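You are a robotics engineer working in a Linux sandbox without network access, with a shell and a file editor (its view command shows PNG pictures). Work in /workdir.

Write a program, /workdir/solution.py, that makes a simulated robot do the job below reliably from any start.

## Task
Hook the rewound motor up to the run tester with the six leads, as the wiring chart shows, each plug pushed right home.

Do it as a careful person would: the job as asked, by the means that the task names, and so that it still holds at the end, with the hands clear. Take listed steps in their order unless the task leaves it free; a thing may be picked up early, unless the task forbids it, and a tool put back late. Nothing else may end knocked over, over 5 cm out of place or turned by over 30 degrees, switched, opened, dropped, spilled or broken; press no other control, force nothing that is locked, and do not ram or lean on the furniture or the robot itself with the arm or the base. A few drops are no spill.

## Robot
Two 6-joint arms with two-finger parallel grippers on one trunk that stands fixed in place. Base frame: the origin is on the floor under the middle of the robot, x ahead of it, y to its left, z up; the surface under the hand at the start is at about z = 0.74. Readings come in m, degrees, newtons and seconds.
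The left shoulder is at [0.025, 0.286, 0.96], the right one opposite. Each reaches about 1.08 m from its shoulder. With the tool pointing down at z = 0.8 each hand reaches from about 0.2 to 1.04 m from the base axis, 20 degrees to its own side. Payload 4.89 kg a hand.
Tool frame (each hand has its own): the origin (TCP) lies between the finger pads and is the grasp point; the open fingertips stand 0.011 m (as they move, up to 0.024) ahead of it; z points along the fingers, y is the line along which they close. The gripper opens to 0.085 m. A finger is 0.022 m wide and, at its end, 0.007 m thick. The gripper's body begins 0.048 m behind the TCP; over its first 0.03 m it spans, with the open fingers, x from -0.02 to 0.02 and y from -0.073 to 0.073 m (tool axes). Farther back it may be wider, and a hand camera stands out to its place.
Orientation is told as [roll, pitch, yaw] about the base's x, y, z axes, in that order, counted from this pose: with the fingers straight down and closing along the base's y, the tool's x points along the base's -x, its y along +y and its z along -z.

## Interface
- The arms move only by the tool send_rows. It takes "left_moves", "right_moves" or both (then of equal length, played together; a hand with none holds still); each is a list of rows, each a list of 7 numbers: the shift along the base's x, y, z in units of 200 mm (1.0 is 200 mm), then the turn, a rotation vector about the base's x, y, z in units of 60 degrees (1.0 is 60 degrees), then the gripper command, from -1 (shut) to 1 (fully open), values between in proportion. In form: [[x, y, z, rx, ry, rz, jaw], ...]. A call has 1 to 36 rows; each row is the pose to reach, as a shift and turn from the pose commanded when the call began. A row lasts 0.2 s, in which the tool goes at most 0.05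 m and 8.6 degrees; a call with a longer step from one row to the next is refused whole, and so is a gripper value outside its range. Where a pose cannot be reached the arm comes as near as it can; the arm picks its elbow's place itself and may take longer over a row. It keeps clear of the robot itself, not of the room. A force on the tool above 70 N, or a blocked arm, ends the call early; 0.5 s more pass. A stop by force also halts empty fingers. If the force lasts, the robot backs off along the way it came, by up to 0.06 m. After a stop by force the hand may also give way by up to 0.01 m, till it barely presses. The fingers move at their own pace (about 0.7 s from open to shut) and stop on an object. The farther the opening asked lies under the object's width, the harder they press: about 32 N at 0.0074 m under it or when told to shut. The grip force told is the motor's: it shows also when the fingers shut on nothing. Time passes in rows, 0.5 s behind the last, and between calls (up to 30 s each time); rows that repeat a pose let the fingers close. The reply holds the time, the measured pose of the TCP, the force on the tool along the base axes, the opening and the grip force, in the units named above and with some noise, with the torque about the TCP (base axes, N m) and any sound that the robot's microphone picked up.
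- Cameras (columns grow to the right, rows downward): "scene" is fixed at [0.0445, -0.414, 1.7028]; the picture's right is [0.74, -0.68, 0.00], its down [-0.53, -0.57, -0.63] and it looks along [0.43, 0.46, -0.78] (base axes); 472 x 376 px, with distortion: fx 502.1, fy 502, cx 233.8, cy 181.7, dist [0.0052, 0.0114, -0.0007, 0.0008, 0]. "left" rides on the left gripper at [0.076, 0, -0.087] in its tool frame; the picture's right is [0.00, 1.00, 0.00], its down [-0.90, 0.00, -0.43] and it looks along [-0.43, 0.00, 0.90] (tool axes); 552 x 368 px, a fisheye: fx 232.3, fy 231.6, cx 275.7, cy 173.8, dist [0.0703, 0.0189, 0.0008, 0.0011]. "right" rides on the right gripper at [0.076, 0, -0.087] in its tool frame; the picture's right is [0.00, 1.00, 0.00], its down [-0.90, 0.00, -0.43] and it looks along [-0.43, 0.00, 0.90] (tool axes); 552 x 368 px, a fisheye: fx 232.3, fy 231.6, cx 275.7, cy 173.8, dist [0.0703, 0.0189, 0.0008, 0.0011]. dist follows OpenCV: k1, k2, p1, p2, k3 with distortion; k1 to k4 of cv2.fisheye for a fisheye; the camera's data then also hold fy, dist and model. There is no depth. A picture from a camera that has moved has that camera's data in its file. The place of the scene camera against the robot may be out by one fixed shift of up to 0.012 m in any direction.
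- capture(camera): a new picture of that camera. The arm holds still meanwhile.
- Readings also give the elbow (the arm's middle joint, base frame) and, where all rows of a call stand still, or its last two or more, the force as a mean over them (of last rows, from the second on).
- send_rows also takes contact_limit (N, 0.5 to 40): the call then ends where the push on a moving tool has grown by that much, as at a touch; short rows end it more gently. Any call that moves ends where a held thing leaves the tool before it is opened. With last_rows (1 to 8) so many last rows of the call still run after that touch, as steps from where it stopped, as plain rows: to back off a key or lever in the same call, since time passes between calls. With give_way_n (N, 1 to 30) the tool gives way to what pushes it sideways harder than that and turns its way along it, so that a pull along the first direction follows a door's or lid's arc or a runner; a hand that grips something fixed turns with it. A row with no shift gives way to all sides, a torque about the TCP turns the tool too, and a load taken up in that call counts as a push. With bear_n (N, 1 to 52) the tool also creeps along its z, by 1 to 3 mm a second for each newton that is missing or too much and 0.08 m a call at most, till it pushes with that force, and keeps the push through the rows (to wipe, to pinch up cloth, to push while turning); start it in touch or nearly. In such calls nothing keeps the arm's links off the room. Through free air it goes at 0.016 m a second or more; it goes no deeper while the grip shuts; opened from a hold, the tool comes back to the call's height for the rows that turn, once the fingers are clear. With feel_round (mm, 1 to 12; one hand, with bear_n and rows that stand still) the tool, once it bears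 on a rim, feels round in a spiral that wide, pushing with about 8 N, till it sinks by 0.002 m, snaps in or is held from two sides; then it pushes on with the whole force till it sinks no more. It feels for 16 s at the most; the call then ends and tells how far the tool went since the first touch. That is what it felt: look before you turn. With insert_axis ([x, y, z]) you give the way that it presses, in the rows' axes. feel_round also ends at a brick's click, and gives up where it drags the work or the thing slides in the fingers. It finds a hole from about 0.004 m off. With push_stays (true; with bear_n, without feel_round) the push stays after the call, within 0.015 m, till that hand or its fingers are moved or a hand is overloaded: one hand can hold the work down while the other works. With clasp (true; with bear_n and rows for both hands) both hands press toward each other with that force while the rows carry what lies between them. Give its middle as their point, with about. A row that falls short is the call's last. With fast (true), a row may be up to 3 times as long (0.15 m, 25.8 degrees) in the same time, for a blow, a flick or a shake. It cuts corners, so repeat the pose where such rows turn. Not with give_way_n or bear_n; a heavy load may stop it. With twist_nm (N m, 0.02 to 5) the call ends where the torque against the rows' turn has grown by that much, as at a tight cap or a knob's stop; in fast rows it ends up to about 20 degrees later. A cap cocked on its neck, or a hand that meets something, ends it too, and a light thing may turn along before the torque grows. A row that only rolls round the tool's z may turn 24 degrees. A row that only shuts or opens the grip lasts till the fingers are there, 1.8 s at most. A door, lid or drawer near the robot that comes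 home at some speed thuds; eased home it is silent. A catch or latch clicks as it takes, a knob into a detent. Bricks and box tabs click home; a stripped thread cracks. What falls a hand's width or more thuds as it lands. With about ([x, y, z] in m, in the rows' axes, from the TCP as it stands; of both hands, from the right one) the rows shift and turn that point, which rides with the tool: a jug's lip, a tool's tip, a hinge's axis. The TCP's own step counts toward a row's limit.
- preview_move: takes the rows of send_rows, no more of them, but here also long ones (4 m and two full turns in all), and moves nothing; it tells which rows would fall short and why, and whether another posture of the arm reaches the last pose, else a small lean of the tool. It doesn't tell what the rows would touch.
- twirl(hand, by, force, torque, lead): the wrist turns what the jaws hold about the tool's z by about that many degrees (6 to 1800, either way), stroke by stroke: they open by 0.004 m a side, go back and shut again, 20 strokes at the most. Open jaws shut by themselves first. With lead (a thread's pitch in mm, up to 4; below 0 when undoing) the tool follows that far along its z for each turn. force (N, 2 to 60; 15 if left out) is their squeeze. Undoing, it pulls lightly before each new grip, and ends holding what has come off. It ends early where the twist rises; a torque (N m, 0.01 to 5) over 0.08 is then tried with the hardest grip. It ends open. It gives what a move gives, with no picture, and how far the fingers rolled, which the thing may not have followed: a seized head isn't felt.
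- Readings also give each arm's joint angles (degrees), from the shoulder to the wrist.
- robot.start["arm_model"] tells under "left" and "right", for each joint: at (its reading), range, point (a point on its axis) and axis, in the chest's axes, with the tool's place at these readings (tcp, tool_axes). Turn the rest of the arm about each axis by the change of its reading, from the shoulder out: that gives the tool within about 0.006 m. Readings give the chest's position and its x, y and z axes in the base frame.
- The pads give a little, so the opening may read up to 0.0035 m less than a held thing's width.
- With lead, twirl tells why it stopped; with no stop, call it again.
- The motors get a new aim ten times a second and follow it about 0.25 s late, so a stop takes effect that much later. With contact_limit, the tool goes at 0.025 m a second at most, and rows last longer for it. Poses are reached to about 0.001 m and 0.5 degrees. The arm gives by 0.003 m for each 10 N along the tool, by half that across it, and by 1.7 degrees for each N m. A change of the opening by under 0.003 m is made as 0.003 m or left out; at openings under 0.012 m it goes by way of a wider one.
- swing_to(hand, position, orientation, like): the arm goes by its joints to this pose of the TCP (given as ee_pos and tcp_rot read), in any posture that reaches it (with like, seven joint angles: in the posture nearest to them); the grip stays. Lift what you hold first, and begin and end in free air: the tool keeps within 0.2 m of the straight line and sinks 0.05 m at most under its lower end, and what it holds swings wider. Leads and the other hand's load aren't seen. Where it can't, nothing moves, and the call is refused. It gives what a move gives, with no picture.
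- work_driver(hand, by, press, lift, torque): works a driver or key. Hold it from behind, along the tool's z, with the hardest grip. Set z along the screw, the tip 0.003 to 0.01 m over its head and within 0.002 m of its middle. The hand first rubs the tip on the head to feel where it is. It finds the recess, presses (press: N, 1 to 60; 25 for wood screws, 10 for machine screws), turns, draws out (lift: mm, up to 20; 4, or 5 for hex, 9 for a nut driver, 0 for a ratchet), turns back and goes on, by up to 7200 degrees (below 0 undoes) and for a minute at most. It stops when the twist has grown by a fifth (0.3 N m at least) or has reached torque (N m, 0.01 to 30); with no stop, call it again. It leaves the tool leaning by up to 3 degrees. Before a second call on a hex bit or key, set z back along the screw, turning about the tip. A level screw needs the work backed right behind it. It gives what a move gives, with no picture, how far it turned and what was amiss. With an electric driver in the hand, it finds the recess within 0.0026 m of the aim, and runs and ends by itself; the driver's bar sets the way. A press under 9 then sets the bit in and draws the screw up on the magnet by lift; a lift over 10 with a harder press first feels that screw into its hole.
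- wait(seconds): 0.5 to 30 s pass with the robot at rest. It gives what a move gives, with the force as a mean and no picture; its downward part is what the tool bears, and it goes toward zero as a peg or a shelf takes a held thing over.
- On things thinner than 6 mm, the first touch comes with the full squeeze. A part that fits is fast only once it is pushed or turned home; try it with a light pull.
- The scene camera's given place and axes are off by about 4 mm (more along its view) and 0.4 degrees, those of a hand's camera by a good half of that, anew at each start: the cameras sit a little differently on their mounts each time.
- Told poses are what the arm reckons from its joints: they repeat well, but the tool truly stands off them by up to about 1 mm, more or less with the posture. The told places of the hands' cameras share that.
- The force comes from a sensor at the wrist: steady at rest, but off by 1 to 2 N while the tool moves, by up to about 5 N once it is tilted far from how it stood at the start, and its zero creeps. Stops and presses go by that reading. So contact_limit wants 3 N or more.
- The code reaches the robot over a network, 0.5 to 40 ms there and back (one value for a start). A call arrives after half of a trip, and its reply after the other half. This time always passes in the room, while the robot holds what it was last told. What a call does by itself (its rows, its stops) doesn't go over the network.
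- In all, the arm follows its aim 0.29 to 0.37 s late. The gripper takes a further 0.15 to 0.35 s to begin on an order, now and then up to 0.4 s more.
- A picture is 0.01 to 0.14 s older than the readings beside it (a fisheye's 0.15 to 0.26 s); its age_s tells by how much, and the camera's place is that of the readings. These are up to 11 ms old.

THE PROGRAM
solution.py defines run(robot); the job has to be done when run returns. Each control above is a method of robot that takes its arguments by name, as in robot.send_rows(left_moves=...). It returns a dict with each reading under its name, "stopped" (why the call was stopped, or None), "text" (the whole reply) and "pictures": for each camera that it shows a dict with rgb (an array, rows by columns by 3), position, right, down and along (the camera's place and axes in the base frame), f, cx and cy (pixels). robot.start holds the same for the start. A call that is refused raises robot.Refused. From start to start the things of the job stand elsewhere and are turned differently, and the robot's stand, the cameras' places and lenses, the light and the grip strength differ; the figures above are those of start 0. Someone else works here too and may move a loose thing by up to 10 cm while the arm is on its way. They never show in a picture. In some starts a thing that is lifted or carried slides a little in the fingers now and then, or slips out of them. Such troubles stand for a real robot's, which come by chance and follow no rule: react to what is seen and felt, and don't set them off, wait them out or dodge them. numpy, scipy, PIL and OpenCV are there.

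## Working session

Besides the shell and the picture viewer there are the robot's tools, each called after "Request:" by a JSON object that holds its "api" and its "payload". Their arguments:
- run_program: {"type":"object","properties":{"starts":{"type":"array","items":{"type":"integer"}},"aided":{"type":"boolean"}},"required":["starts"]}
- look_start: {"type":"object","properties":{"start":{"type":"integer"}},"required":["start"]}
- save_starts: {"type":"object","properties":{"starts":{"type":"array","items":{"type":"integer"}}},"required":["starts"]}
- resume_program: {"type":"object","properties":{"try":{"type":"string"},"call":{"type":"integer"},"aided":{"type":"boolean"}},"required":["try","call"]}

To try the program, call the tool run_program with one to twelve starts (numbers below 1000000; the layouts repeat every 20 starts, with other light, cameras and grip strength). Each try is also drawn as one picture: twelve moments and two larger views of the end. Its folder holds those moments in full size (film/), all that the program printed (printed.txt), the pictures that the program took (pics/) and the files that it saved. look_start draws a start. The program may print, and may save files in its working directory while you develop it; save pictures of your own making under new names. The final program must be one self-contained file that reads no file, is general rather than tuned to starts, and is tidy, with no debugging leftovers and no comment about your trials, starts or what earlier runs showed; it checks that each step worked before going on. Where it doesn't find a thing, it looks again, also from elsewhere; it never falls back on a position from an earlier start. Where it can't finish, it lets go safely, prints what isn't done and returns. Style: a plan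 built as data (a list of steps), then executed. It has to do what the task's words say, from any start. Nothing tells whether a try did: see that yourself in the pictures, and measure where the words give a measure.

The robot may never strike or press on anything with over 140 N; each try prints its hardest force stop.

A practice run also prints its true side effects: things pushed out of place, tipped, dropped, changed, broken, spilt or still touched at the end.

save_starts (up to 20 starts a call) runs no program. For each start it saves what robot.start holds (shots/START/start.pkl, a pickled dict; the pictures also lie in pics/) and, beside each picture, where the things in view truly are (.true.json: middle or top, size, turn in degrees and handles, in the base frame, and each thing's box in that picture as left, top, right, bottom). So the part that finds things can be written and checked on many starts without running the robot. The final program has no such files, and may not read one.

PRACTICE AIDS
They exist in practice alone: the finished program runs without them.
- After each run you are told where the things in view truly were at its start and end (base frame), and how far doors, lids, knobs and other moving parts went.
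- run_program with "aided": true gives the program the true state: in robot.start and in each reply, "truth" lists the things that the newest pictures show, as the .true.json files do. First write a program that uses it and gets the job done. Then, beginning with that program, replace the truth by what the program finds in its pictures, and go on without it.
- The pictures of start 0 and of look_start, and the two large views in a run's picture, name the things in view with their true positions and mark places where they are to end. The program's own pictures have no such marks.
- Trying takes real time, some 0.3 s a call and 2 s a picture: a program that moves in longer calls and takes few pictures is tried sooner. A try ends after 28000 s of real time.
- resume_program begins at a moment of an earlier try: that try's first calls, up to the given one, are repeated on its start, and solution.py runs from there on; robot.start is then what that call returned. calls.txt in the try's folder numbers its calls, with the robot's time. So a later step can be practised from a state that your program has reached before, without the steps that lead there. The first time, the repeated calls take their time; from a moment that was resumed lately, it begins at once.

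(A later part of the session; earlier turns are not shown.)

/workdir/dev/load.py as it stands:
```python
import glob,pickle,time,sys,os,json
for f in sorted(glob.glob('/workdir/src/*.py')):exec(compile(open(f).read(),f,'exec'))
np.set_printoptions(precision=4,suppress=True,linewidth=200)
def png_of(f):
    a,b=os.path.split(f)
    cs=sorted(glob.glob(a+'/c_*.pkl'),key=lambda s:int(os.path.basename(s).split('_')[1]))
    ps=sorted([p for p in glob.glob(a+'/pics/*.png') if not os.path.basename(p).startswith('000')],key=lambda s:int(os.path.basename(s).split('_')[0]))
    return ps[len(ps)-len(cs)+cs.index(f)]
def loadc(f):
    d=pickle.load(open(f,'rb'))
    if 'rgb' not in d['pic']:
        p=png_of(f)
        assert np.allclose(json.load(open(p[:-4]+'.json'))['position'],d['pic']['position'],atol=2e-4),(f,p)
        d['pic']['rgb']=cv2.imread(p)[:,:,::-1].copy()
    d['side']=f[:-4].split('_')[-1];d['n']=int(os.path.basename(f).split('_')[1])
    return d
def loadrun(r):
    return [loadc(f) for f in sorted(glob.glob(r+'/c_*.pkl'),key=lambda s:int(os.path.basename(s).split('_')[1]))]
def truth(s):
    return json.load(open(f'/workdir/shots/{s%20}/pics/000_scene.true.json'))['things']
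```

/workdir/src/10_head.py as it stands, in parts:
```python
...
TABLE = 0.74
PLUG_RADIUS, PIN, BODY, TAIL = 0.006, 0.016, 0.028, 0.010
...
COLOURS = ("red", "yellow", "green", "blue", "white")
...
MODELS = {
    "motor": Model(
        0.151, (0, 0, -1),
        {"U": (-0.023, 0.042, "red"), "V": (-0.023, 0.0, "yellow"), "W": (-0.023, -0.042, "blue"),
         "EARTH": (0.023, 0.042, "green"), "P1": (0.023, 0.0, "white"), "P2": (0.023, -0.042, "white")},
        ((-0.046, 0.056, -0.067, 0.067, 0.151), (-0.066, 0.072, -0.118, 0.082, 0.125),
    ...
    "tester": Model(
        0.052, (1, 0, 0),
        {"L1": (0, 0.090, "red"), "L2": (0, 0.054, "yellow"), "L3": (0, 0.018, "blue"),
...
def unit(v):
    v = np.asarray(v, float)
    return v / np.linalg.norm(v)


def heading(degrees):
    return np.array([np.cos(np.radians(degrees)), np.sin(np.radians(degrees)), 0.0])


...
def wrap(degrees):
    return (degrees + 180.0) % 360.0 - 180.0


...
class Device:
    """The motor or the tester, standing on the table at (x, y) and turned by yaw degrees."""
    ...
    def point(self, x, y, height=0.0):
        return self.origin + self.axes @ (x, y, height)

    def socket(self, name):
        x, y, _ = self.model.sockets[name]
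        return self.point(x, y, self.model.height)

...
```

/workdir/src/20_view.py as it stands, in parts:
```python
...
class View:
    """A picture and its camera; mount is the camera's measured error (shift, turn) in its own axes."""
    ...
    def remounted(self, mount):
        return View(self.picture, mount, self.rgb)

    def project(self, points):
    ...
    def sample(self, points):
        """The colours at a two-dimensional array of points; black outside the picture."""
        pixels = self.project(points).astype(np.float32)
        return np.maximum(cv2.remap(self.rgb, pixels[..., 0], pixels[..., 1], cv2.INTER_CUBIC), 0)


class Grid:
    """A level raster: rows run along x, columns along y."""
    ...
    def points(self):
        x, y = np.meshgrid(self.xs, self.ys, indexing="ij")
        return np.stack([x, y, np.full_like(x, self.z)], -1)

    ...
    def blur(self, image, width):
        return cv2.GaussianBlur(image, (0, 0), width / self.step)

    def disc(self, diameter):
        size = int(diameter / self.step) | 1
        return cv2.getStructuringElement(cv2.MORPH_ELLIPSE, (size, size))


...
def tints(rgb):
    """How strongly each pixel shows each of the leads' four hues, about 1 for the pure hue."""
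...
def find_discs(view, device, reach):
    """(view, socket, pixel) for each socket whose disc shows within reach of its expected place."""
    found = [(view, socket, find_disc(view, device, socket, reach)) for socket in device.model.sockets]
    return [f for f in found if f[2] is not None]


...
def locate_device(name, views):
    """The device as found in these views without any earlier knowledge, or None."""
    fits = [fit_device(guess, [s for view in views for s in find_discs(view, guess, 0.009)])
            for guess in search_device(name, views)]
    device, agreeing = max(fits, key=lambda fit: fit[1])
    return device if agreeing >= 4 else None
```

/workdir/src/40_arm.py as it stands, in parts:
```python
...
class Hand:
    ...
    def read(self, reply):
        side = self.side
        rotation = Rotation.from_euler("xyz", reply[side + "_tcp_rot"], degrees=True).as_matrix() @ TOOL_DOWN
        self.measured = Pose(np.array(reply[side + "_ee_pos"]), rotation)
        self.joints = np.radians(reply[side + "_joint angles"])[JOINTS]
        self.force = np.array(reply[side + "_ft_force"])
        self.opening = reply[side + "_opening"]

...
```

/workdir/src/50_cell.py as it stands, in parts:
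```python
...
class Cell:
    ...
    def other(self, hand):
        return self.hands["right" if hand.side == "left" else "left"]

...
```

View /workdir/tmp/m.png

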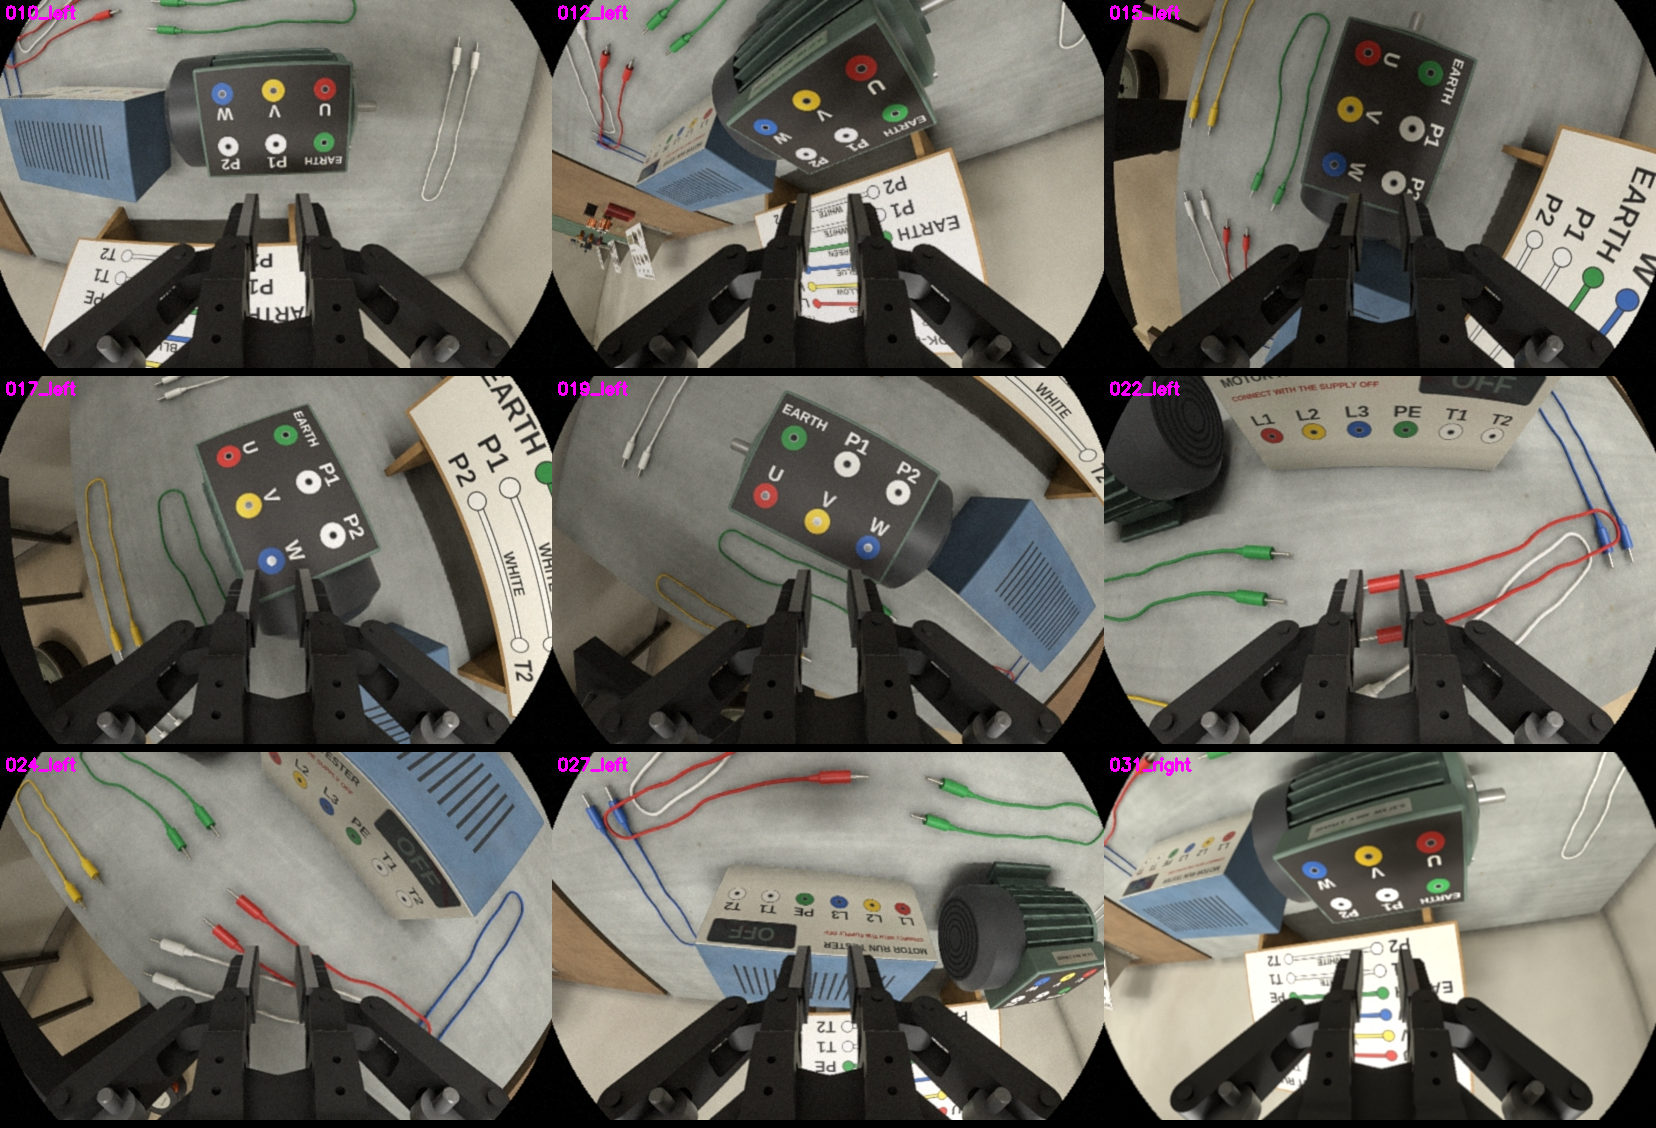

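```bash
cd /workdir && cat > tmp/ba.py <<'EOF'
exec(open('dev/load.py').read())
for s in (12,13,14,15):
    ds=loadrun(f'runs/007_start{s}')
    vs=[View(d['pic']) for d in ds]
    dev={n:locate_device(n,vs[:4]) for n in MODELS}
    S=[]
    for d,v in zip(ds,vs):
        for n in MODELS:
            for _,k,px in find_discs(v,dev[n],.009): S.append((d['side'],d['n'],v,n,k,px))
    def res(p,S,free):
        m={'left':p[:6],'right':p[6:12]};D={'motor':Device('motor',*p[12:15]),'tester':Device('tester',*p[15:18])}
        out=[];cache={}
        for side,n,v,dn,k,px in S:
            if n not in cache:cache[n]=v.remounted(m[side])
            q=D[dn].socket(k).copy()
            if free:
                x,y,_=MODELS[dn].sockets[k]
                if dn=='motor':q=D[dn].point(x*(1+p[20]),y*(1+p[21]),MODELS[dn].height+p[18])
                else:q=D[dn].point(x,y*(1+p[22]),MODELS[dn].height+p[19])
            out.append((cache[n].project(q)-px)/.3)
        return np.r_[np.ravel(out),p[:12]/np.tile([.003]*3+[.005]*3,2),p[18:]/.05]
    for free in (1,0):
        p0=np.r_[np.zeros(12),dev['motor'].pose,dev['tester'].pose,np.zeros(5)]
        xs=np.r_[np.full(12,.001),.001,.001,.3,.001,.001,.3,np.full(5,.001)]
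        f=least_squares(res,p0,args=(S,free),x_scale=xs,loss='soft_l1')
        f=least_squares(res,f.x,args=(S,free),x_scale=xs,loss='cauchy',f_scale=2)
        r=f.fun[:2*len(S)].reshape(-1,2)*.3
        print(s,len(S),'rms',np.median(np.linalg.norm(r,axis=1)).round(2),'mount',(f.x[:12]*1000).round(1),'dev',f.x[12:18],'free',f.x[18:])
    if s==12:
        for n in sorted({x[1] for x in S}):
            for dn in MODELS:
                i=[j for j,x in enumerate(S) if x[1]==n and x[3]==dn]
                if i:print(n,S[i[0]][0],dn,len(i),r[i].mean(0).round(2),r[i].std(0).round(2))
EOF
python tmp/ba.py
```

```text
12 102 rms 0.37 mount [-0.6  1.4  4.3  0.1 -1.8  2.4  0.6 -3.2 -4.4 -9.4 -4.2  3.9] dev [ 0.6741  0.2268  2.4932  0.6395 -0.0466 -7.9469] free [ 0.0005 -0.0016 -0.0062 -0.0071  0.0006]
12 102 rms 0.44 mount [-0.1  2.1  3.6  2.9 -4.1  1.   1.2 -2.9 -5.2 -8.1 -6.4  3.9] dev [ 0.6741  0.2268  2.5449  0.6387 -0.0465 -7.9304] free [0. 0. 0. 0. 0.]
2 left motor 2 [ 0.1  -0.08] [0.03 0.06]
2 left tester 4 [0.03 0.12] [0.06 0.06]
3 right motor 3 [-0.68 -0.22] [0.62 0.34]
3 right tester 3 [ 0.49 -0.01] [0.04 0.05]
5 left motor 2 [ 0.06 -0.14] [0.   0.01]
5 left tester 5 [-0.03 -0.1 ] [0.12 0.15]
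6 right motor 2 [-0.09  0.12] [0.12 0.03]
6 right tester 1 [ 0.64 -0.07] [0. 0.]
9 left motor 4 [ 0.1 -0.1] [0.02 0.04]
11 left motor 4 [ 0.08 -1.11] [0.03 0.26]
11 left tester 3 [-0.18 -0.1 ] [0.1  0.28]
13 left motor 5 [ 0.04 -0.36] [0.09 0.09]
15 left motor 3 [0.06 0.24] [0.09 0.06]
17 left motor 6 [-0.19  0.15] [0.12 0.11]
19 left tester 6 [0.06 0.12] [0.29 0.13]
21 left tester 5 [-0.46 -0.1 ] [0.07 0.15]
23 left motor 3 [0.06 0.17] [0.4  0.34]
23 left tester 6 [0.45 0.37] [0.26 0.1 ]
26 right motor 4 [-1.11  1.58] [0.53 0.34]
26 right tester 4 [0.03 1.66] [0.2  0.07]
28 right motor 6 [-0.06 -0.64] [0.17 0.17]
30 right tester 6 [ 0.48 -0.27] [0.29 0.24]
32 right tester 6 [ 0.2  -0.07] [0.08 0.4 ]
34 right motor 3 [-0.97  0.01] [0.46 0.53]
34 right tester 6 [-0.15  1.15] [0.05 0.13]
13 125 rms 0.38 mount [-1.9 -1.3 -3.3  3.   0.3  0.7  1.9  0.  -3.9 -5.8  1.   0.1] dev [ 0.5681  0.1571  1.2893  0.5338 -0.0889 -8.3119] free [ 0.0009 -0.0008 -0.0026 -0.0034  0.0001]
13 125 rms 0.41 mount [-1.4 -1.  -3.1  4.9 -1.6 -0.9  2.6  0.7 -3.8 -3.3 -0.7 -0.8] dev [ 0.5683  0.1572  1.3725  0.5333 -0.0888 -8.2889] free [0. 0. 0. 0. 0.]
14 100 rms 0.49 mount [ 1.3  0.3  2.2  4.   8.2 -2.2 -1.6  0.2 -1.9 -0.8  2.1  2.6] dev [ 0.5657  0.1371  9.729   0.498  -0.1351  7.4764] free [ 0.0008 -0.0004 -0.0001 -0.004  -0.0022]
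14 100 rms 0.58 mount [ 1.9  1.1  2.3  6.6  5.8 -3.2 -1.3  0.2 -2.  -0.4  0.3  2.1] dev [ 0.5659  0.1369  9.827   0.4979 -0.1352  7.5374] free [0. 0. 0. 0. 0.]
15 112 rms 0.36 mount [ 0.9 -0.8  3.3 -3.7  0.   0.8  0.2  1.6  0.7 -0.9 -3.2  5.6] dev [ 0.6713  0.1137  2.9416  0.6463 -0.1468  2.0651] free [-0.0003 -0.0024 -0.0012 -0.0044  0.0034]
15 112 rms 0.51 mount [ 1.3 -0.   2.2 -1.3 -2.8  0.2  0.7  2.5 -0.6  1.4 -5.   5.4] dev [ 0.6712  0.1137  2.9305  0.6448 -0.147   1.9808] free [0. 0. 0. 0. 0.]
```

```bash
cd /workdir
sed -i 's/0.151, (0, 0, -1)/0.1515, (0, 0, -1)/; s/0.052, (1, 0, 0)/0.051, (1, 0, 0)/' src/10_head.py
ls runs/006_start1; cat > tmp/o.py <<'EOF'
exec(open('dev/load.py').read())
ims=[]
for s in (1,3,5,8):
    ds=loadrun(f'runs/006_start{s}')
    row=[]
    for d in ds[:2]:
        v=View(d['pic']);c=v.position
        g=Grid((.25,.7),(c[1]-.25,c[1]+.25),.746,.001)
        row.append(np.clip(v.sample(g.points()),0,255).astype(np.uint8)[::-1,::-1,::-1])
    ims.append(np.hstack([r[:450,:500] for r in row]))
    print([ (d['side'],d['pic']['position']) for d in ds])
cv2.imwrite('tmp/m.png',np.vstack([np.hstack(ims[:2]),np.hstack(ims[2:])]))
EOF
python tmp/o.py | head -1
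```

```text
c_001_left.pkl
c_002_right.pkl
c_003_left.pkl
c_004_right.pkl
c_005_left.pkl
c_006_right.pkl
calls.txt
film
film.png
pics
printed.txt
solution.py
start.pkl
[('left', array([0.3641, 0.2008, 1.1167])), ('right', array([ 0.3634, -0.2001,  1.1162])), ('left', array([0.4839, 0.2607, 1.1164])), ('right', array([ 0.4833, -0.259 ,  1.1153])), ('left', array([0.359 , 0.2007, 1.0981])), ('right', array([ 0.3575, -0.1996,  1.0968]))]
```

View /workdir/tmp/m.png

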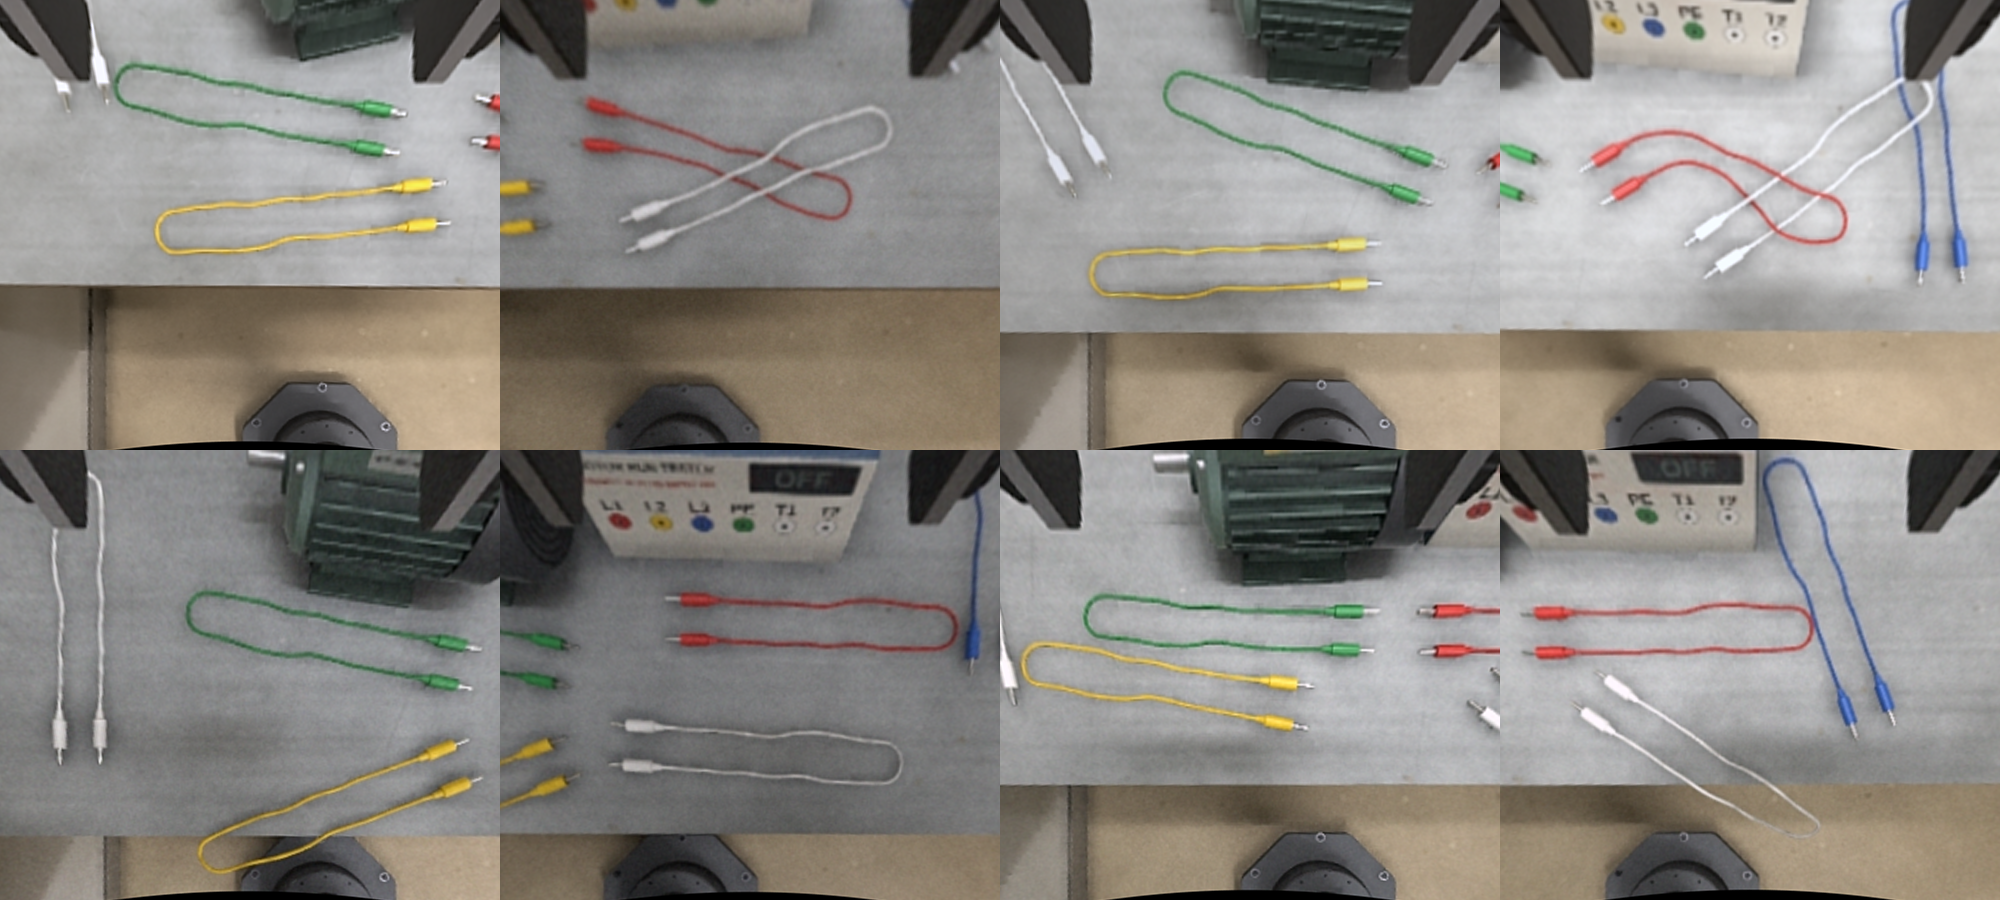

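```bash
cd /workdir && python - <<'EOF'
s=open('src/10_head.py').read()
s=s.rstrip('\n')+'''

    def hides(self, points, eye, margin=0.003):
        """Which of the points the device covers, seen from the eye."""
        local = (points - self.origin) @ self.axes
        sight = (eye - points) @ self.axes + 1e-9
        hidden = False
        for b in self.model.boxes:
            low = (np.array([b[0], b[2], -1]) - margin - local) / sight
            high = (np.array([b[1], b[3], b[4]]) + margin - local) / sight
            enter, leave = np.minimum(low, high).max(-1), np.maximum(low, high).min(-1)
            hidden = hidden | ((enter < leave) & (leave > 0) & (enter < 1))
        return hidden
'''
open('src/10_head.py','w').write(s+'\n')
EOF
cat > src/30_plugs.py <<'EOF'


# ---------------------------------------------------------------- finding plugs and cords

# A lying plug: the middle of its body, the way its pin points, and how well it matched.
Plug = namedtuple("Plug", "colour centre azimuth score")


def plug_outline():
    """Sample points round a plug (along, across, from its body's middle) and how far it covers each."""
    along, across = (a.ravel() for a in np.meshgrid(np.arange(-0.024, 0.0201, 0.002), np.arange(-0.010, 0.0101, 0.00125)))

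    def box(back, front, half_width):
        inside = np.minimum(np.minimum(along - back, front - along), half_width - np.abs(across))
        return np.clip(0.5 + inside / 0.0035, 0, 1)

    cover = np.maximum(box(-BODY / 2, BODY / 2, PLUG_RADIUS), box(-1, 0, 0.0035))
    keep = (along < BODY / 2) | (np.abs(across) > 0.003)
    cover = cover[keep] - cover[keep].mean()
    return along[keep], across[keep], cover / np.linalg.norm(cover)


OUTLINE = plug_outline()


class Flat:
    """A view laid flat at the height of a lying plug, with a map of each lead colour."""

    def __init__(self, view, centre, half, devices, step=0.001, z=TABLE + PLUG_RADIUS):
        self.view = view
        self.grid = grid = Grid((centre[0] - half, centre[0] + half), (centre[1] - half, centre[1] + half), z, step)
        points = grid.points()
        self.rgb = view.sample(points)
        self.seen = cv2.resize(self.in_sight(points[1::3, 1::3], devices).astype(np.uint8), grid.shape[::-1]) > 0
        self.maps = {}
        wide = grid.disc(0.04)
        for colour, tint in tints(self.rgb).items():
            tint = np.clip(tint, 0, 1) * self.seen
            self.maps[colour] = tint - cv2.morphologyEx(grid.blur(tint, 0.001), cv2.MORPH_OPEN, wide)
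        self.maps["white"], self.bench = self.whiteness()

    def in_sight(self, points, devices):
        """Which of the points show in the picture, covered neither by the gripper nor by a device."""
        column, row = np.moveaxis(self.view.project(points) - (self.view.picture["cx"], self.view.picture["cy"]), -1, 0)
        sight = points - self.view.position
        seen = ((row > 3 - self.view.picture["cy"]) & (row < 14 + 0.45 * np.maximum(np.abs(column) - 60, 0))
                & (np.hypot(column, row) < 260) & (-sight[..., 2] > 0.5 * np.linalg.norm(sight, axis=-1)))
        for device in devices:
            seen &= ~device.hides(points, self.view.position)
        return seen

    def whiteness(self):
        """How white each place is against the bench round it, and where the bench is."""
        light = self.rgb.min(-1)
        grey = self.seen & (np.ptp(self.rgb, axis=-1) < 0.14 * light)
        if grey.sum() < 100:
            return np.zeros_like(light), grey
        usual = np.median(light[grey])
        grey &= light > 0.5 * usual
        filled = np.clip(np.where(grey, light, usual), 0, 255).astype(np.uint8)
        ground = cv2.medianBlur(filled, int(0.05 / self.grid.step) | 1).astype(np.float32)
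        bench = self.grid.blur(grey.astype(np.float32), 0.012) > 0.4
        span = np.clip(np.minimum(0.4 * ground, 0.75 * (250 - ground)), 25, None)
        return np.clip((light - ground) / span, -0.2, 1.2) * (bench & self.seen), bench

    def match(self, colour, poses):
        """How well a plug at each pose (x, y, azimuth) explains the colour's map, up to 1."""
        along, across, cover = OUTLINE
        x, y, angle = poses[:, :1], poses[:, 1:2], np.radians(poses[:, 2:])
        points = np.stack([x + along * np.cos(angle) - across * np.sin(angle),
                           y + along * np.sin(angle) + across * np.cos(angle)], -1)
        values = self.grid.read(self.maps[colour], points)
        values -= values.mean(1, keepdims=True)
        return values @ cover / np.sqrt((values ** 2).sum(1) + 0.01 * len(cover))

    def refine(self, colour, pose):
        moves = np.stack(np.meshgrid(*[(-1, 0, 1)] * 3), -1).reshape(-1, 3)
        for size in (2, 2, 1, 1, 1, 0.5, 0.5, 0.25, 0.25):
            poses = pose + moves * size * (0.001, 0.001, 3)
            scores = self.match(colour, poses)
            pose = poses[np.argmax(scores)]
        return pose, scores.max()

    def cord_behind(self, colour, pose):
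        """How plainly a cord leaves the tail of a plug at that pose."""
        tail = np.r_[pose[:2], 0] - heading(pose[2]) * (BODY / 2 + TAIL / 2)
        rays = np.array([tail - np.outer(np.arange(0.008, 0.026, 0.003), heading(pose[2] + bend))
                         for bend in range(-30, 31, 5)])
        return np.minimum(self.grid.read(self.maps[colour], rays), 0.6).mean(1).max() / 0.6

    def plugs(self, colour):
        """The lying plugs of that colour, best first."""
        grid, found = self.grid, []
        solid = grid.blur(self.maps[colour], 0.003)
        rows, columns = np.nonzero((solid > 0.38) & (solid == cv2.dilate(solid, grid.disc(0.012))))
        shifts = np.arange(-0.009, 0.0091, 0.003)
        trials = np.stack(np.meshgrid(shifts, shifts, np.arange(0, 360, 15)), -1).reshape(-1, 3)
        for i in np.argsort(-solid[rows, columns])[:30]:
            poses = trials + np.r_[grid.point(columns[i], rows[i])[:2], 0]
            pose = poses[np.argmax(self.match(colour, poses))]
            ways = [self.refine(colour, pose + (0, 0, flip)) for flip in (0, 180)]
            pose, score = max(ways, key=lambda way: way[1] + 0.15 * self.cord_behind(colour, way[0]))
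            found.append(Plug(colour, np.r_[pose[:2], grid.z], wrap(pose[2]), float(score)))
        plugs = []
        for plug in sorted(found, key=lambda plug: -plug.score):
            if plug.score > 0.55 and all(np.linalg.norm(plug.centre - other.centre) > 0.01 for other in plugs):
                plugs.append(plug)
        return plugs
EOF
cat > tmp/pl.py <<'EOF'
exec(open('dev/load.py').read())
runs=[(s,f'runs/006_start{s}') for s in range(12)]+[(s,f'runs/007_start{s}') for s in range(12,16)]
errs=[]
for s,r in runs:
    ds=loadrun(r);vs=[View(d['pic']) for d in ds]
    dev=[locate_device(n,vs[:4]) for n in MODELS]
    T=[t for t in truth(s) if 'plug' in t['name']]
    good=[];bad=[];t0=time.time()
    for d,v in zip(ds,vs):
        F=Flat(v,v.position+(0.05,0,0),.35,dev)
        for c in COLOURS:
            for p in F.plugs(c):
                c2=p.centre+heading(p.azimuth)*.003
                m=[np.linalg.norm(np.array(t['centre'][:2])-c2[:2]) for t in T if c in t['name']]
                (good if min(m)<.012 else bad).append((d['n'],c,p.centre[:2].round(3).tolist(),round(p.azimuth),round(p.score,2)))
    print(s,'%.1fs/view'%((time.time()-t0)/len(vs)),len(good),'good scores',np.percentile([g[4] for g in good],[0,10,50]).round(2),'other',[b for b in bad if not(b[1]=='white' and b[2][1]>.3 and b[4]>.8)][:8])
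EOF
python tmp/pl.py
```

```text
0 1.2s/view 45 good scores [0.57 0.89 0.94] other [(1, 'red', [0.447, -0.137], -74, 0.77), (1, 'red', [0.405, -0.137], -73, 0.76), (1, 'yellow', [0.371, 0.185], -116, 0.81), (1, 'yellow', [0.377, 0.199], 65, 0.76), (1, 'yellow', [0.333, 0.172], 70, 0.73), (1, 'yellow', [0.401, 0.25], 69, 0.73), (1, 'yellow', [0.361, 0.166], 62, 0.72), (1, 'yellow', [0.348, 0.213], -112, 0.72)]
1 0.9s/view 33 good scores [0.8  0.89 0.93] other [(1, 'red', [0.576, -0.109], -110, 0.82), (1, 'red', [0.539, -0.136], -105, 0.8), (1, 'red', [0.567, -0.137], -109, 0.8), (1, 'red', [0.547, -0.104], 76, 0.78), (1, 'yellow', [0.502, 0.135], -84, 0.77), (1, 'yellow', [0.494, 0.232], -85, 0.76), (1, 'yellow', [0.491, 0.256], 98, 0.75), (1, 'yellow', [0.495, 0.213], 92, 0.75)]
2 0.9s/view 39 good scores [0.8  0.86 0.93] other [(1, 'red', [0.546, -0.136], -95, 0.8), (1, 'red', [0.506, -0.136], -95, 0.79), (1, 'yellow', [0.475, 0.203], 82, 0.76), (1, 'yellow', [0.475, 0.248], 94, 0.75), (1, 'yellow', [0.467, 0.102], -92, 0.75), (1, 'yellow', [0.427, 0.18], -89, 0.74), (1, 'yellow', [0.429, 0.206], 84, 0.74), (1, 'yellow', [0.43, 0.216], -98, 0.74)]
3 0.9s/view 36 good scores [0.56 0.9  0.94] other [(1, 'red', [0.562, -0.138], -100, 0.79), (1, 'red', [0.534, -0.138], -88, 0.76), (1, 'red', [0.564, -0.116], -89, 0.75), (1, 'red', [0.564, -0.106], 94, 0.74), (1, 'red', [0.53, -0.115], -68, 0.69), (1, 'yellow', [0.411, 0.213], 90, 0.76), (1, 'yellow', [0.448, 0.291], -89, 0.76), (1, 'yellow', [0.45, 0.224], 91, 0.75)]
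4 0.9s/view 32 good scores [0.59 0.9  0.94] other [(1, 'red', [0.526, -0.135], -94, 0.8), (1, 'red', [0.486, -0.134], -92, 0.78), (1, 'red', [0.529, -0.09], 85, 0.78), (1, 'red', [0.49, -0.085], -95, 0.75), (1, 'yellow', [0.555, 0.336], 89, 0.79), (1, 'yellow', [0.556, 0.394], 92, 0.79), (1, 'yellow', [0.515, 0.322], 89, 0.78), (1, 'yellow', [0.516, 0.468], 84, 0.78)]
5 1.0s/view 39 good scores [0.55 0.9  0.94] other [(1, 'yellow', [0.295, 0.163], 108, 0.79), (1, 'yellow', [0.288, 0.189], 104, 0.77), (1, 'yellow', [0.307, 0.136], -62, 0.74), (1, 'yellow', [0.33, 0.196], -70, 0.73), (1, 'yellow', [0.354, 0.129], 110, 0.73), (1, 'yellow', [0.334, 0.07], 111, 0.73), (1, 'yellow', [0.383, 0.053], -70, 0.73), (1, 'yellow', [0.379, 0.064], 110, 0.72)]
6 1.0s/view 35 good scores [0.58 0.76 0.94] other [(1, 'red', [0.519, -0.135], -121, 0.8), (1, 'red', [0.563, -0.14], -123, 0.72), (1, 'yellow', [0.557, 0.232], -106, 0.79), (1, 'yellow', [0.56, 0.243], -104, 0.78), (1, 'yellow', [0.541, 0.189], -112, 0.78), (1, 'yellow', [0.476, 0.213], -89, 0.76), (1, 'yellow', [0.477, 0.193], 92, 0.76), (1, 'yellow', [0.475, 0.248], 89, 0.76)]
7 0.9s/view 36 good scores [0.92 0.92 0.94] other [(1, 'yellow', [0.369, 0.273], -102, 0.75), (1, 'yellow', [0.374, 0.319], 89, 0.74), (1, 'yellow', [0.312, 0.149], -98, 0.74), (1, 'yellow', [0.356, 0.185], 83, 0.73), (1, 'yellow', [0.362, 0.223], 80, 0.73), (1, 'yellow', [0.329, 0.312], 80, 0.73), (1, 'yellow', [0.355, 0.17], -98, 0.73), (1, 'yellow', [0.327, 0.296], -100, 0.73)]
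8 1.1s/view 34 good scores [0.92 0.93 0.94] other [(1, 'red', [0.539, -0.112], -91, 0.78), (1, 'red', [0.499, -0.052], -91, 0.76), (1, 'red', [0.539, -0.051], 90, 0.76), (1, 'red', [0.539, -0.095], -91, 0.76), (1, 'red', [0.499, -0.136], -89, 0.76), (1, 'red', [0.499, -0.068], -90, 0.75), (1, 'red', [0.541, -0.137], -82, 0.75), (1, 'red', [0.499, -0.119], -91, 0.75)]
9 0.9s/view 41 good scores [0.57 0.91 0.94] other [(1, 'red', [0.398, -0.138], -110, 0.76), (1, 'yellow', [0.282, 0.217], 116, 0.75), (1, 'yellow', [0.285, 0.118], -68, 0.74), (1, 'yellow', [0.297, 0.189], 117, 0.74), (1, 'yellow', [0.275, 0.232], 116, 0.74), (1, 'yellow', [0.301, 0.179], -63, 0.74), (1, 'yellow', [0.273, 0.147], 112, 0.73), (1, 'yellow', [0.315, 0.151], -66, 0.72)]
10 0.9s/view 26 good scores [0.74 0.88 0.94] other [(1, 'red', [0.642, -0.137], -79, 0.81), (1, 'yellow', [0.455, 0.277], -77, 0.85), (1, 'yellow', [0.447, 0.317], -78, 0.8), (1, 'yellow', [0.493, 0.312], -74, 0.8), (1, 'yellow', [0.49, 0.325], 106, 0.79), (1, 'yellow', [0.505, 0.265], 108, 0.76), (1, 'yellow', [0.478, 0.216], 103, 0.76), (1, 'yellow', [0.529, 0.174], -76, 0.76)]
11 0.9s/view 28 good scores [0.72 0.83 0.94] other [(1, 'red', [0.531, -0.134], -109, 0.85), (1, 'red', [0.541, -0.108], 68, 0.82), (1, 'red', [0.559, -0.063], 65, 0.81), (1, 'red', [0.507, -0.1], -105, 0.8), (1, 'red', [0.525, -0.051], 68, 0.79), (1, 'red', [0.495, -0.136], -108, 0.75), (1, 'yellow', [0.503, 0.26], 83, 0.78), (1, 'yellow', [0.516, 0.358], 86, 0.78)]
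12 1.0s/view 74 good scores [0.58 0.71 0.94] other [(2, 'red', [0.533, -0.125], -82, 0.79), (2, 'red', [0.499, -0.127], -76, 0.79), (2, 'red', [0.529, -0.087], -86, 0.78), (2, 'red', [0.495, -0.11], -77, 0.76), (2, 'yellow', [0.427, 0.218], 88, 0.75), (2, 'yellow', [0.428, 0.243], 89, 0.74), (2, 'yellow', [0.385, 0.331], 90, 0.74), (2, 'yellow', [0.429, 0.301], 92, 0.74)]
13 0.9s/view 83 good scores [0.59 0.81 0.94] other [(2, 'red', [0.511, -0.126], -92, 0.79), (2, 'red', [0.511, -0.111], -90, 0.76), (2, 'red', [0.474, -0.128], -88, 0.76), (2, 'red', [0.473, -0.102], -85, 0.74), (2, 'red', [0.506, -0.066], 102, 0.73), (2, 'red', [0.47, -0.081], -75, 0.71), (2, 'yellow', [0.308, 0.161], 105, 0.73), (2, 'yellow', [0.334, 0.219], 106, 0.73)]
14 0.9s/view 100 good scores [0.67 0.77 0.94] other [(2, 'red', [0.425, -0.127], -79, 0.75), (2, 'red', [0.465, -0.127], -79, 0.75), (2, 'yellow', [0.36, 0.141], 91, 0.76), (2, 'yellow', [0.357, 0.282], -88, 0.74), (2, 'yellow', [0.356, 0.306], 94, 0.74), (2, 'yellow', [0.313, 0.291], 87, 0.73), (2, 'yellow', [0.315, 0.228], 102, 0.73), (2, 'yellow', [0.319, 0.172], -90, 0.73)]
15 0.9s/view 94 good scores [0.58 0.86 0.94] other [(2, 'yellow', [0.54, 0.047], 101, 0.78), (2, 'yellow', [0.525, 0.123], -76, 0.78), (2, 'yellow', [0.514, 0.185], -77, 0.75), (2, 'yellow', [0.5, 0.044], 102, 0.75), (2, 'yellow', [0.504, 0.025], -77, 0.75), (2, 'yellow', [0.498, 0.056], 100, 0.74), (2, 'yellow', [0.517, 0.172], -79, 0.74), (2, 'yellow', [0.474, 0.152], 98, 0.74)]
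```

```bash
cd /workdir && python - <<'EOF'
s=open('src/30_plugs.py').read()
old=s[s.index('def plug_outline'):s.index('class Flat')]
new='''def plug_outline():
    """Sample points round a plug (along and across, from its body's middle), and how far it covers each."""
    along, across = (a.ravel() for a in np.meshgrid(np.arange(-12, 11) * 0.002, np.arange(-8, 9) * 0.00125))
    off_pin = (along < BODY / 2) | (np.abs(across) > 0.003)
    along, across = along[off_pin], across[off_pin]

    def box(back, front, half_width):
        inside = np.minimum(np.minimum(along - back, front - along), half_width - np.abs(across))
        return np.clip(0.5 + inside / 0.0035, 0, 1)

    return along, across, np.maximum(box(-BODY / 2, BODY / 2, PLUG_RADIUS), box(-1, 0, 0.0035))


ALONG, ACROSS, COVER = plug_outline()
SPINE = (np.abs(ALONG) < 0.011) & (np.abs(ACROSS) < 0.002)
FLANKS = (np.abs(ALONG) < 0.011) & (np.abs(np.abs(ACROSS) - 0.00375) < 0.0005)


'''
s=s.replace(old,new)
old=s[s.index('    def match('):s.index('    def refine(')]
new='''    def match(self, colour, poses):
        """How well a plug at each pose (x, y, azimuth) explains the colour's map, up to 1."""
        x, y, angle = poses[:, :1], poses[:, 1:2], np.radians(poses[:, 2:])
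        points = np.stack([x + ALONG * np.cos(angle) - ACROSS * np.sin(angle),
                           y + ALONG * np.sin(angle) + ACROSS * np.cos(angle)], -1)
        values = self.grid.read(self.maps[colour], points)
        stoutness = values[:, FLANKS].mean(1) / np.maximum(values[:, SPINE].mean(1), 0.2)
        values -= values.mean(1, keepdims=True)
        likeness = values @ unit(COVER - COVER.mean()) / np.sqrt((values ** 2).sum(1) + 0.005 * len(COVER))
        return likeness * np.clip(stoutness / 0.65, 0, 1)

'''
s=s.replace(old,new).replace('plug.score > 0.55','plug.score > 0.6')
open('src/30_plugs.py','w').write(s)
EOF
cat > tmp/pl.py <<'EOF'
exec(open('dev/load.py').read())
runs=[(s,f'runs/006_start{s}') for s in range(12)]+[(s,f'runs/007_start{s}') for s in range(12,16)]
tiles=[]
for s,r in runs:
    ds=loadrun(r);vs=[View(d['pic']) for d in ds]
    dev=[locate_device(n,vs[:4]) for n in MODELS]
    for d,v in zip(ds,vs):
        F=Flat(v,v.position+(0.05,0,0),.35,dev)
        for c in COLOURS:
            for p in F.plugs(c):
                u,w=np.meshgrid(np.arange(-45,40)*.001,np.arange(-18,18)*.001)
                im=v.sample(p.centre+u[...,None]*heading(p.azimuth)+w[...,None]*heading(p.azimuth+90))
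                tiles.append((p.score,s,d['n'],c,im))
pickle.dump(tiles,open('tmp/tiles.pkl','wb'))
EOF
cat > tmp/pl2.py <<'EOF'
import pickle,numpy as np,cv2
tiles=sorted(pickle.load(open('tmp/tiles.pkl','rb')),key=lambda t:t[0])
print(len(tiles),np.histogram([t[0] for t in tiles],np.arange(.6,1.01,.05))[0])
out=[]
for sc,s,n,c,im in tiles[:240]:
    im=cv2.resize(np.clip(im,0,255).astype(np.uint8)[:,:,::-1],None,fx=1.4,fy=1.4)
    im=cv2.copyMakeBorder(im,11,1,1,1,cv2.BORDER_CONSTANT)
    cv2.putText(im,f'{sc:.2f} {c[0]} s{s} c{n}',(1,9),0,.35,(255,255,255));out.append(im)
while len(out)%15:out.append(out[0]*0)
cv2.imwrite('tmp/m.png',np.vstack([np.hstack(out[i:i+15]) for i in range(0,len(out),15)]))
EOF
python tmp/pl.py; python tmp/pl2.py
```

```text
3706 [1061 1200  417  169   68   51  275  465]
```

View /workdir/tmp/m.png

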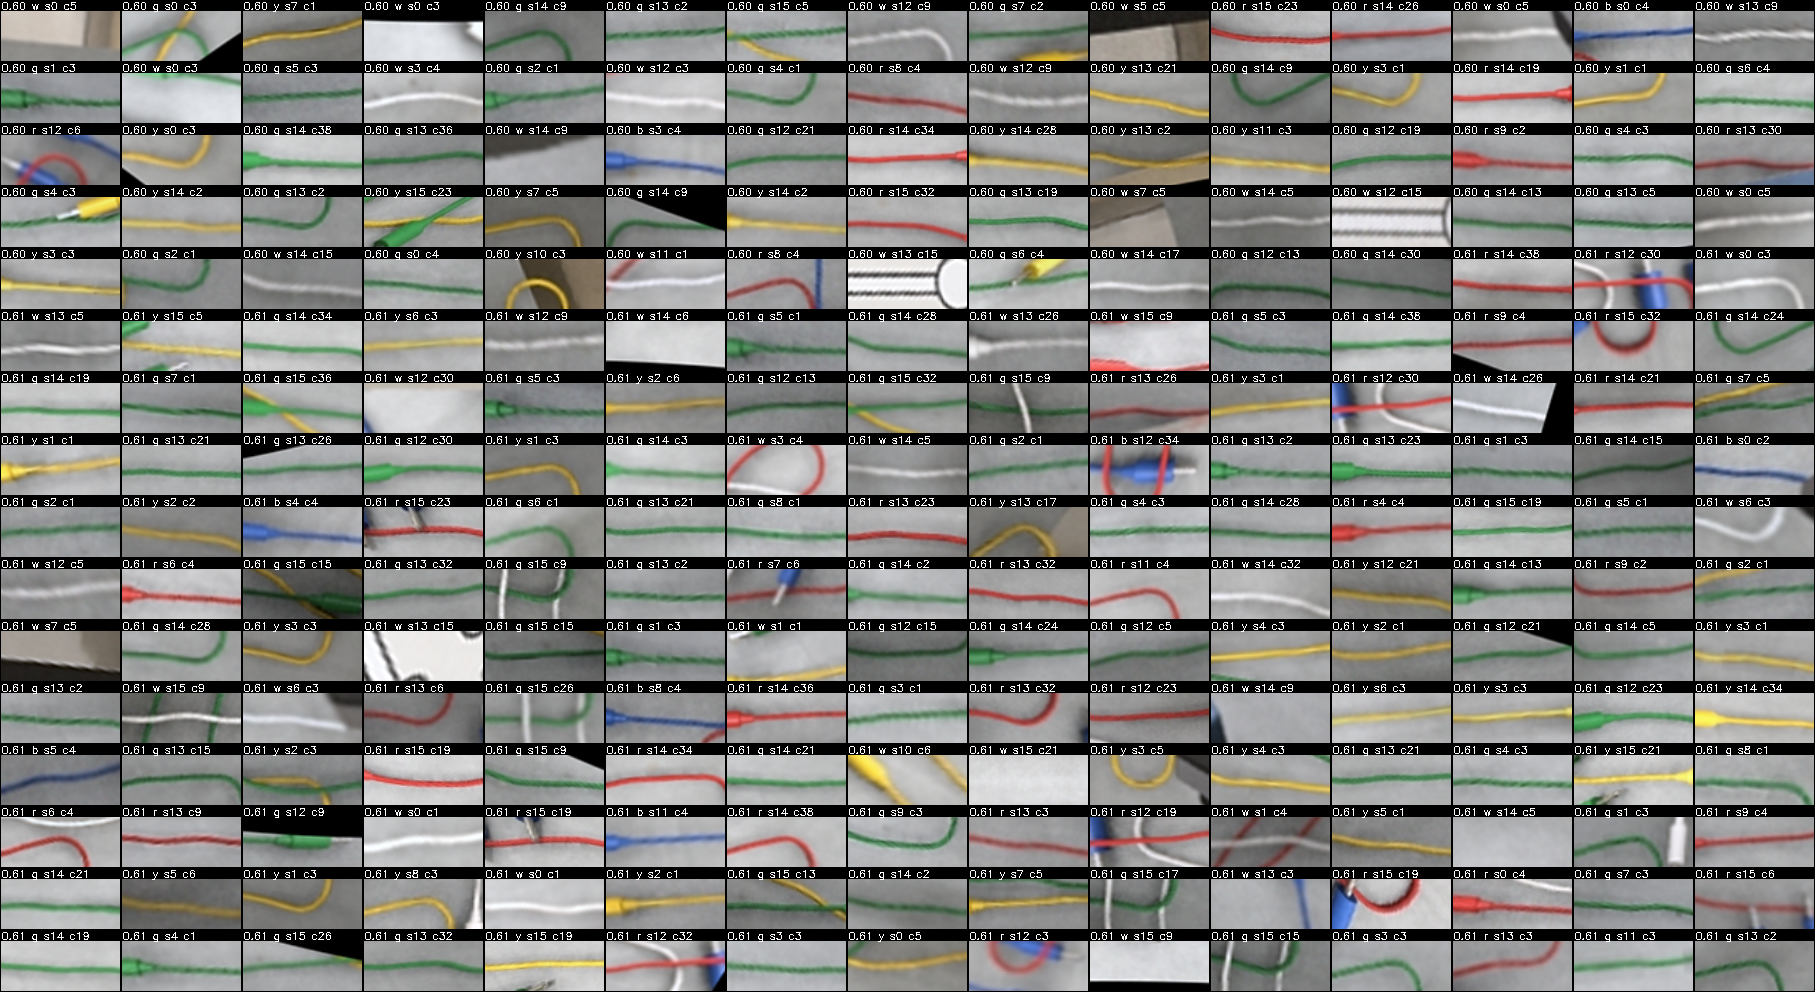

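```bash
cd /workdir && python - <<'EOF'
s=open('src/30_plugs.py').read()
s=s.replace('''FLANKS = (np.abs(ALONG) < 0.011) & (np.abs(np.abs(ACROSS) - 0.00375) < 0.0005)''','''FLANKS = [(np.abs(ALONG) < 0.011) & (np.abs(ACROSS - side) < 0.0005) for side in (-0.00375, 0.00375)]''')
s=s.replace('''stoutness = values[:, FLANKS].mean(1) / np.maximum(values[:, SPINE].mean(1), 0.2)''','''flanks = np.minimum(*(values[:, flank].mean(1) for flank in FLANKS))
        stoutness = flanks / np.maximum(values[:, SPINE].mean(1), 0.25)''')
s=s.replace('np.clip(stoutness / 0.65, 0, 1)','np.clip(stoutness / 0.7, 0.1, 1)')
open('src/30_plugs.py','w').write(s)
EOF
python tmp/pl.py; python tmp/pl2.py
```

```text
1302 [141 137 100  88  51  45 276 464]
```

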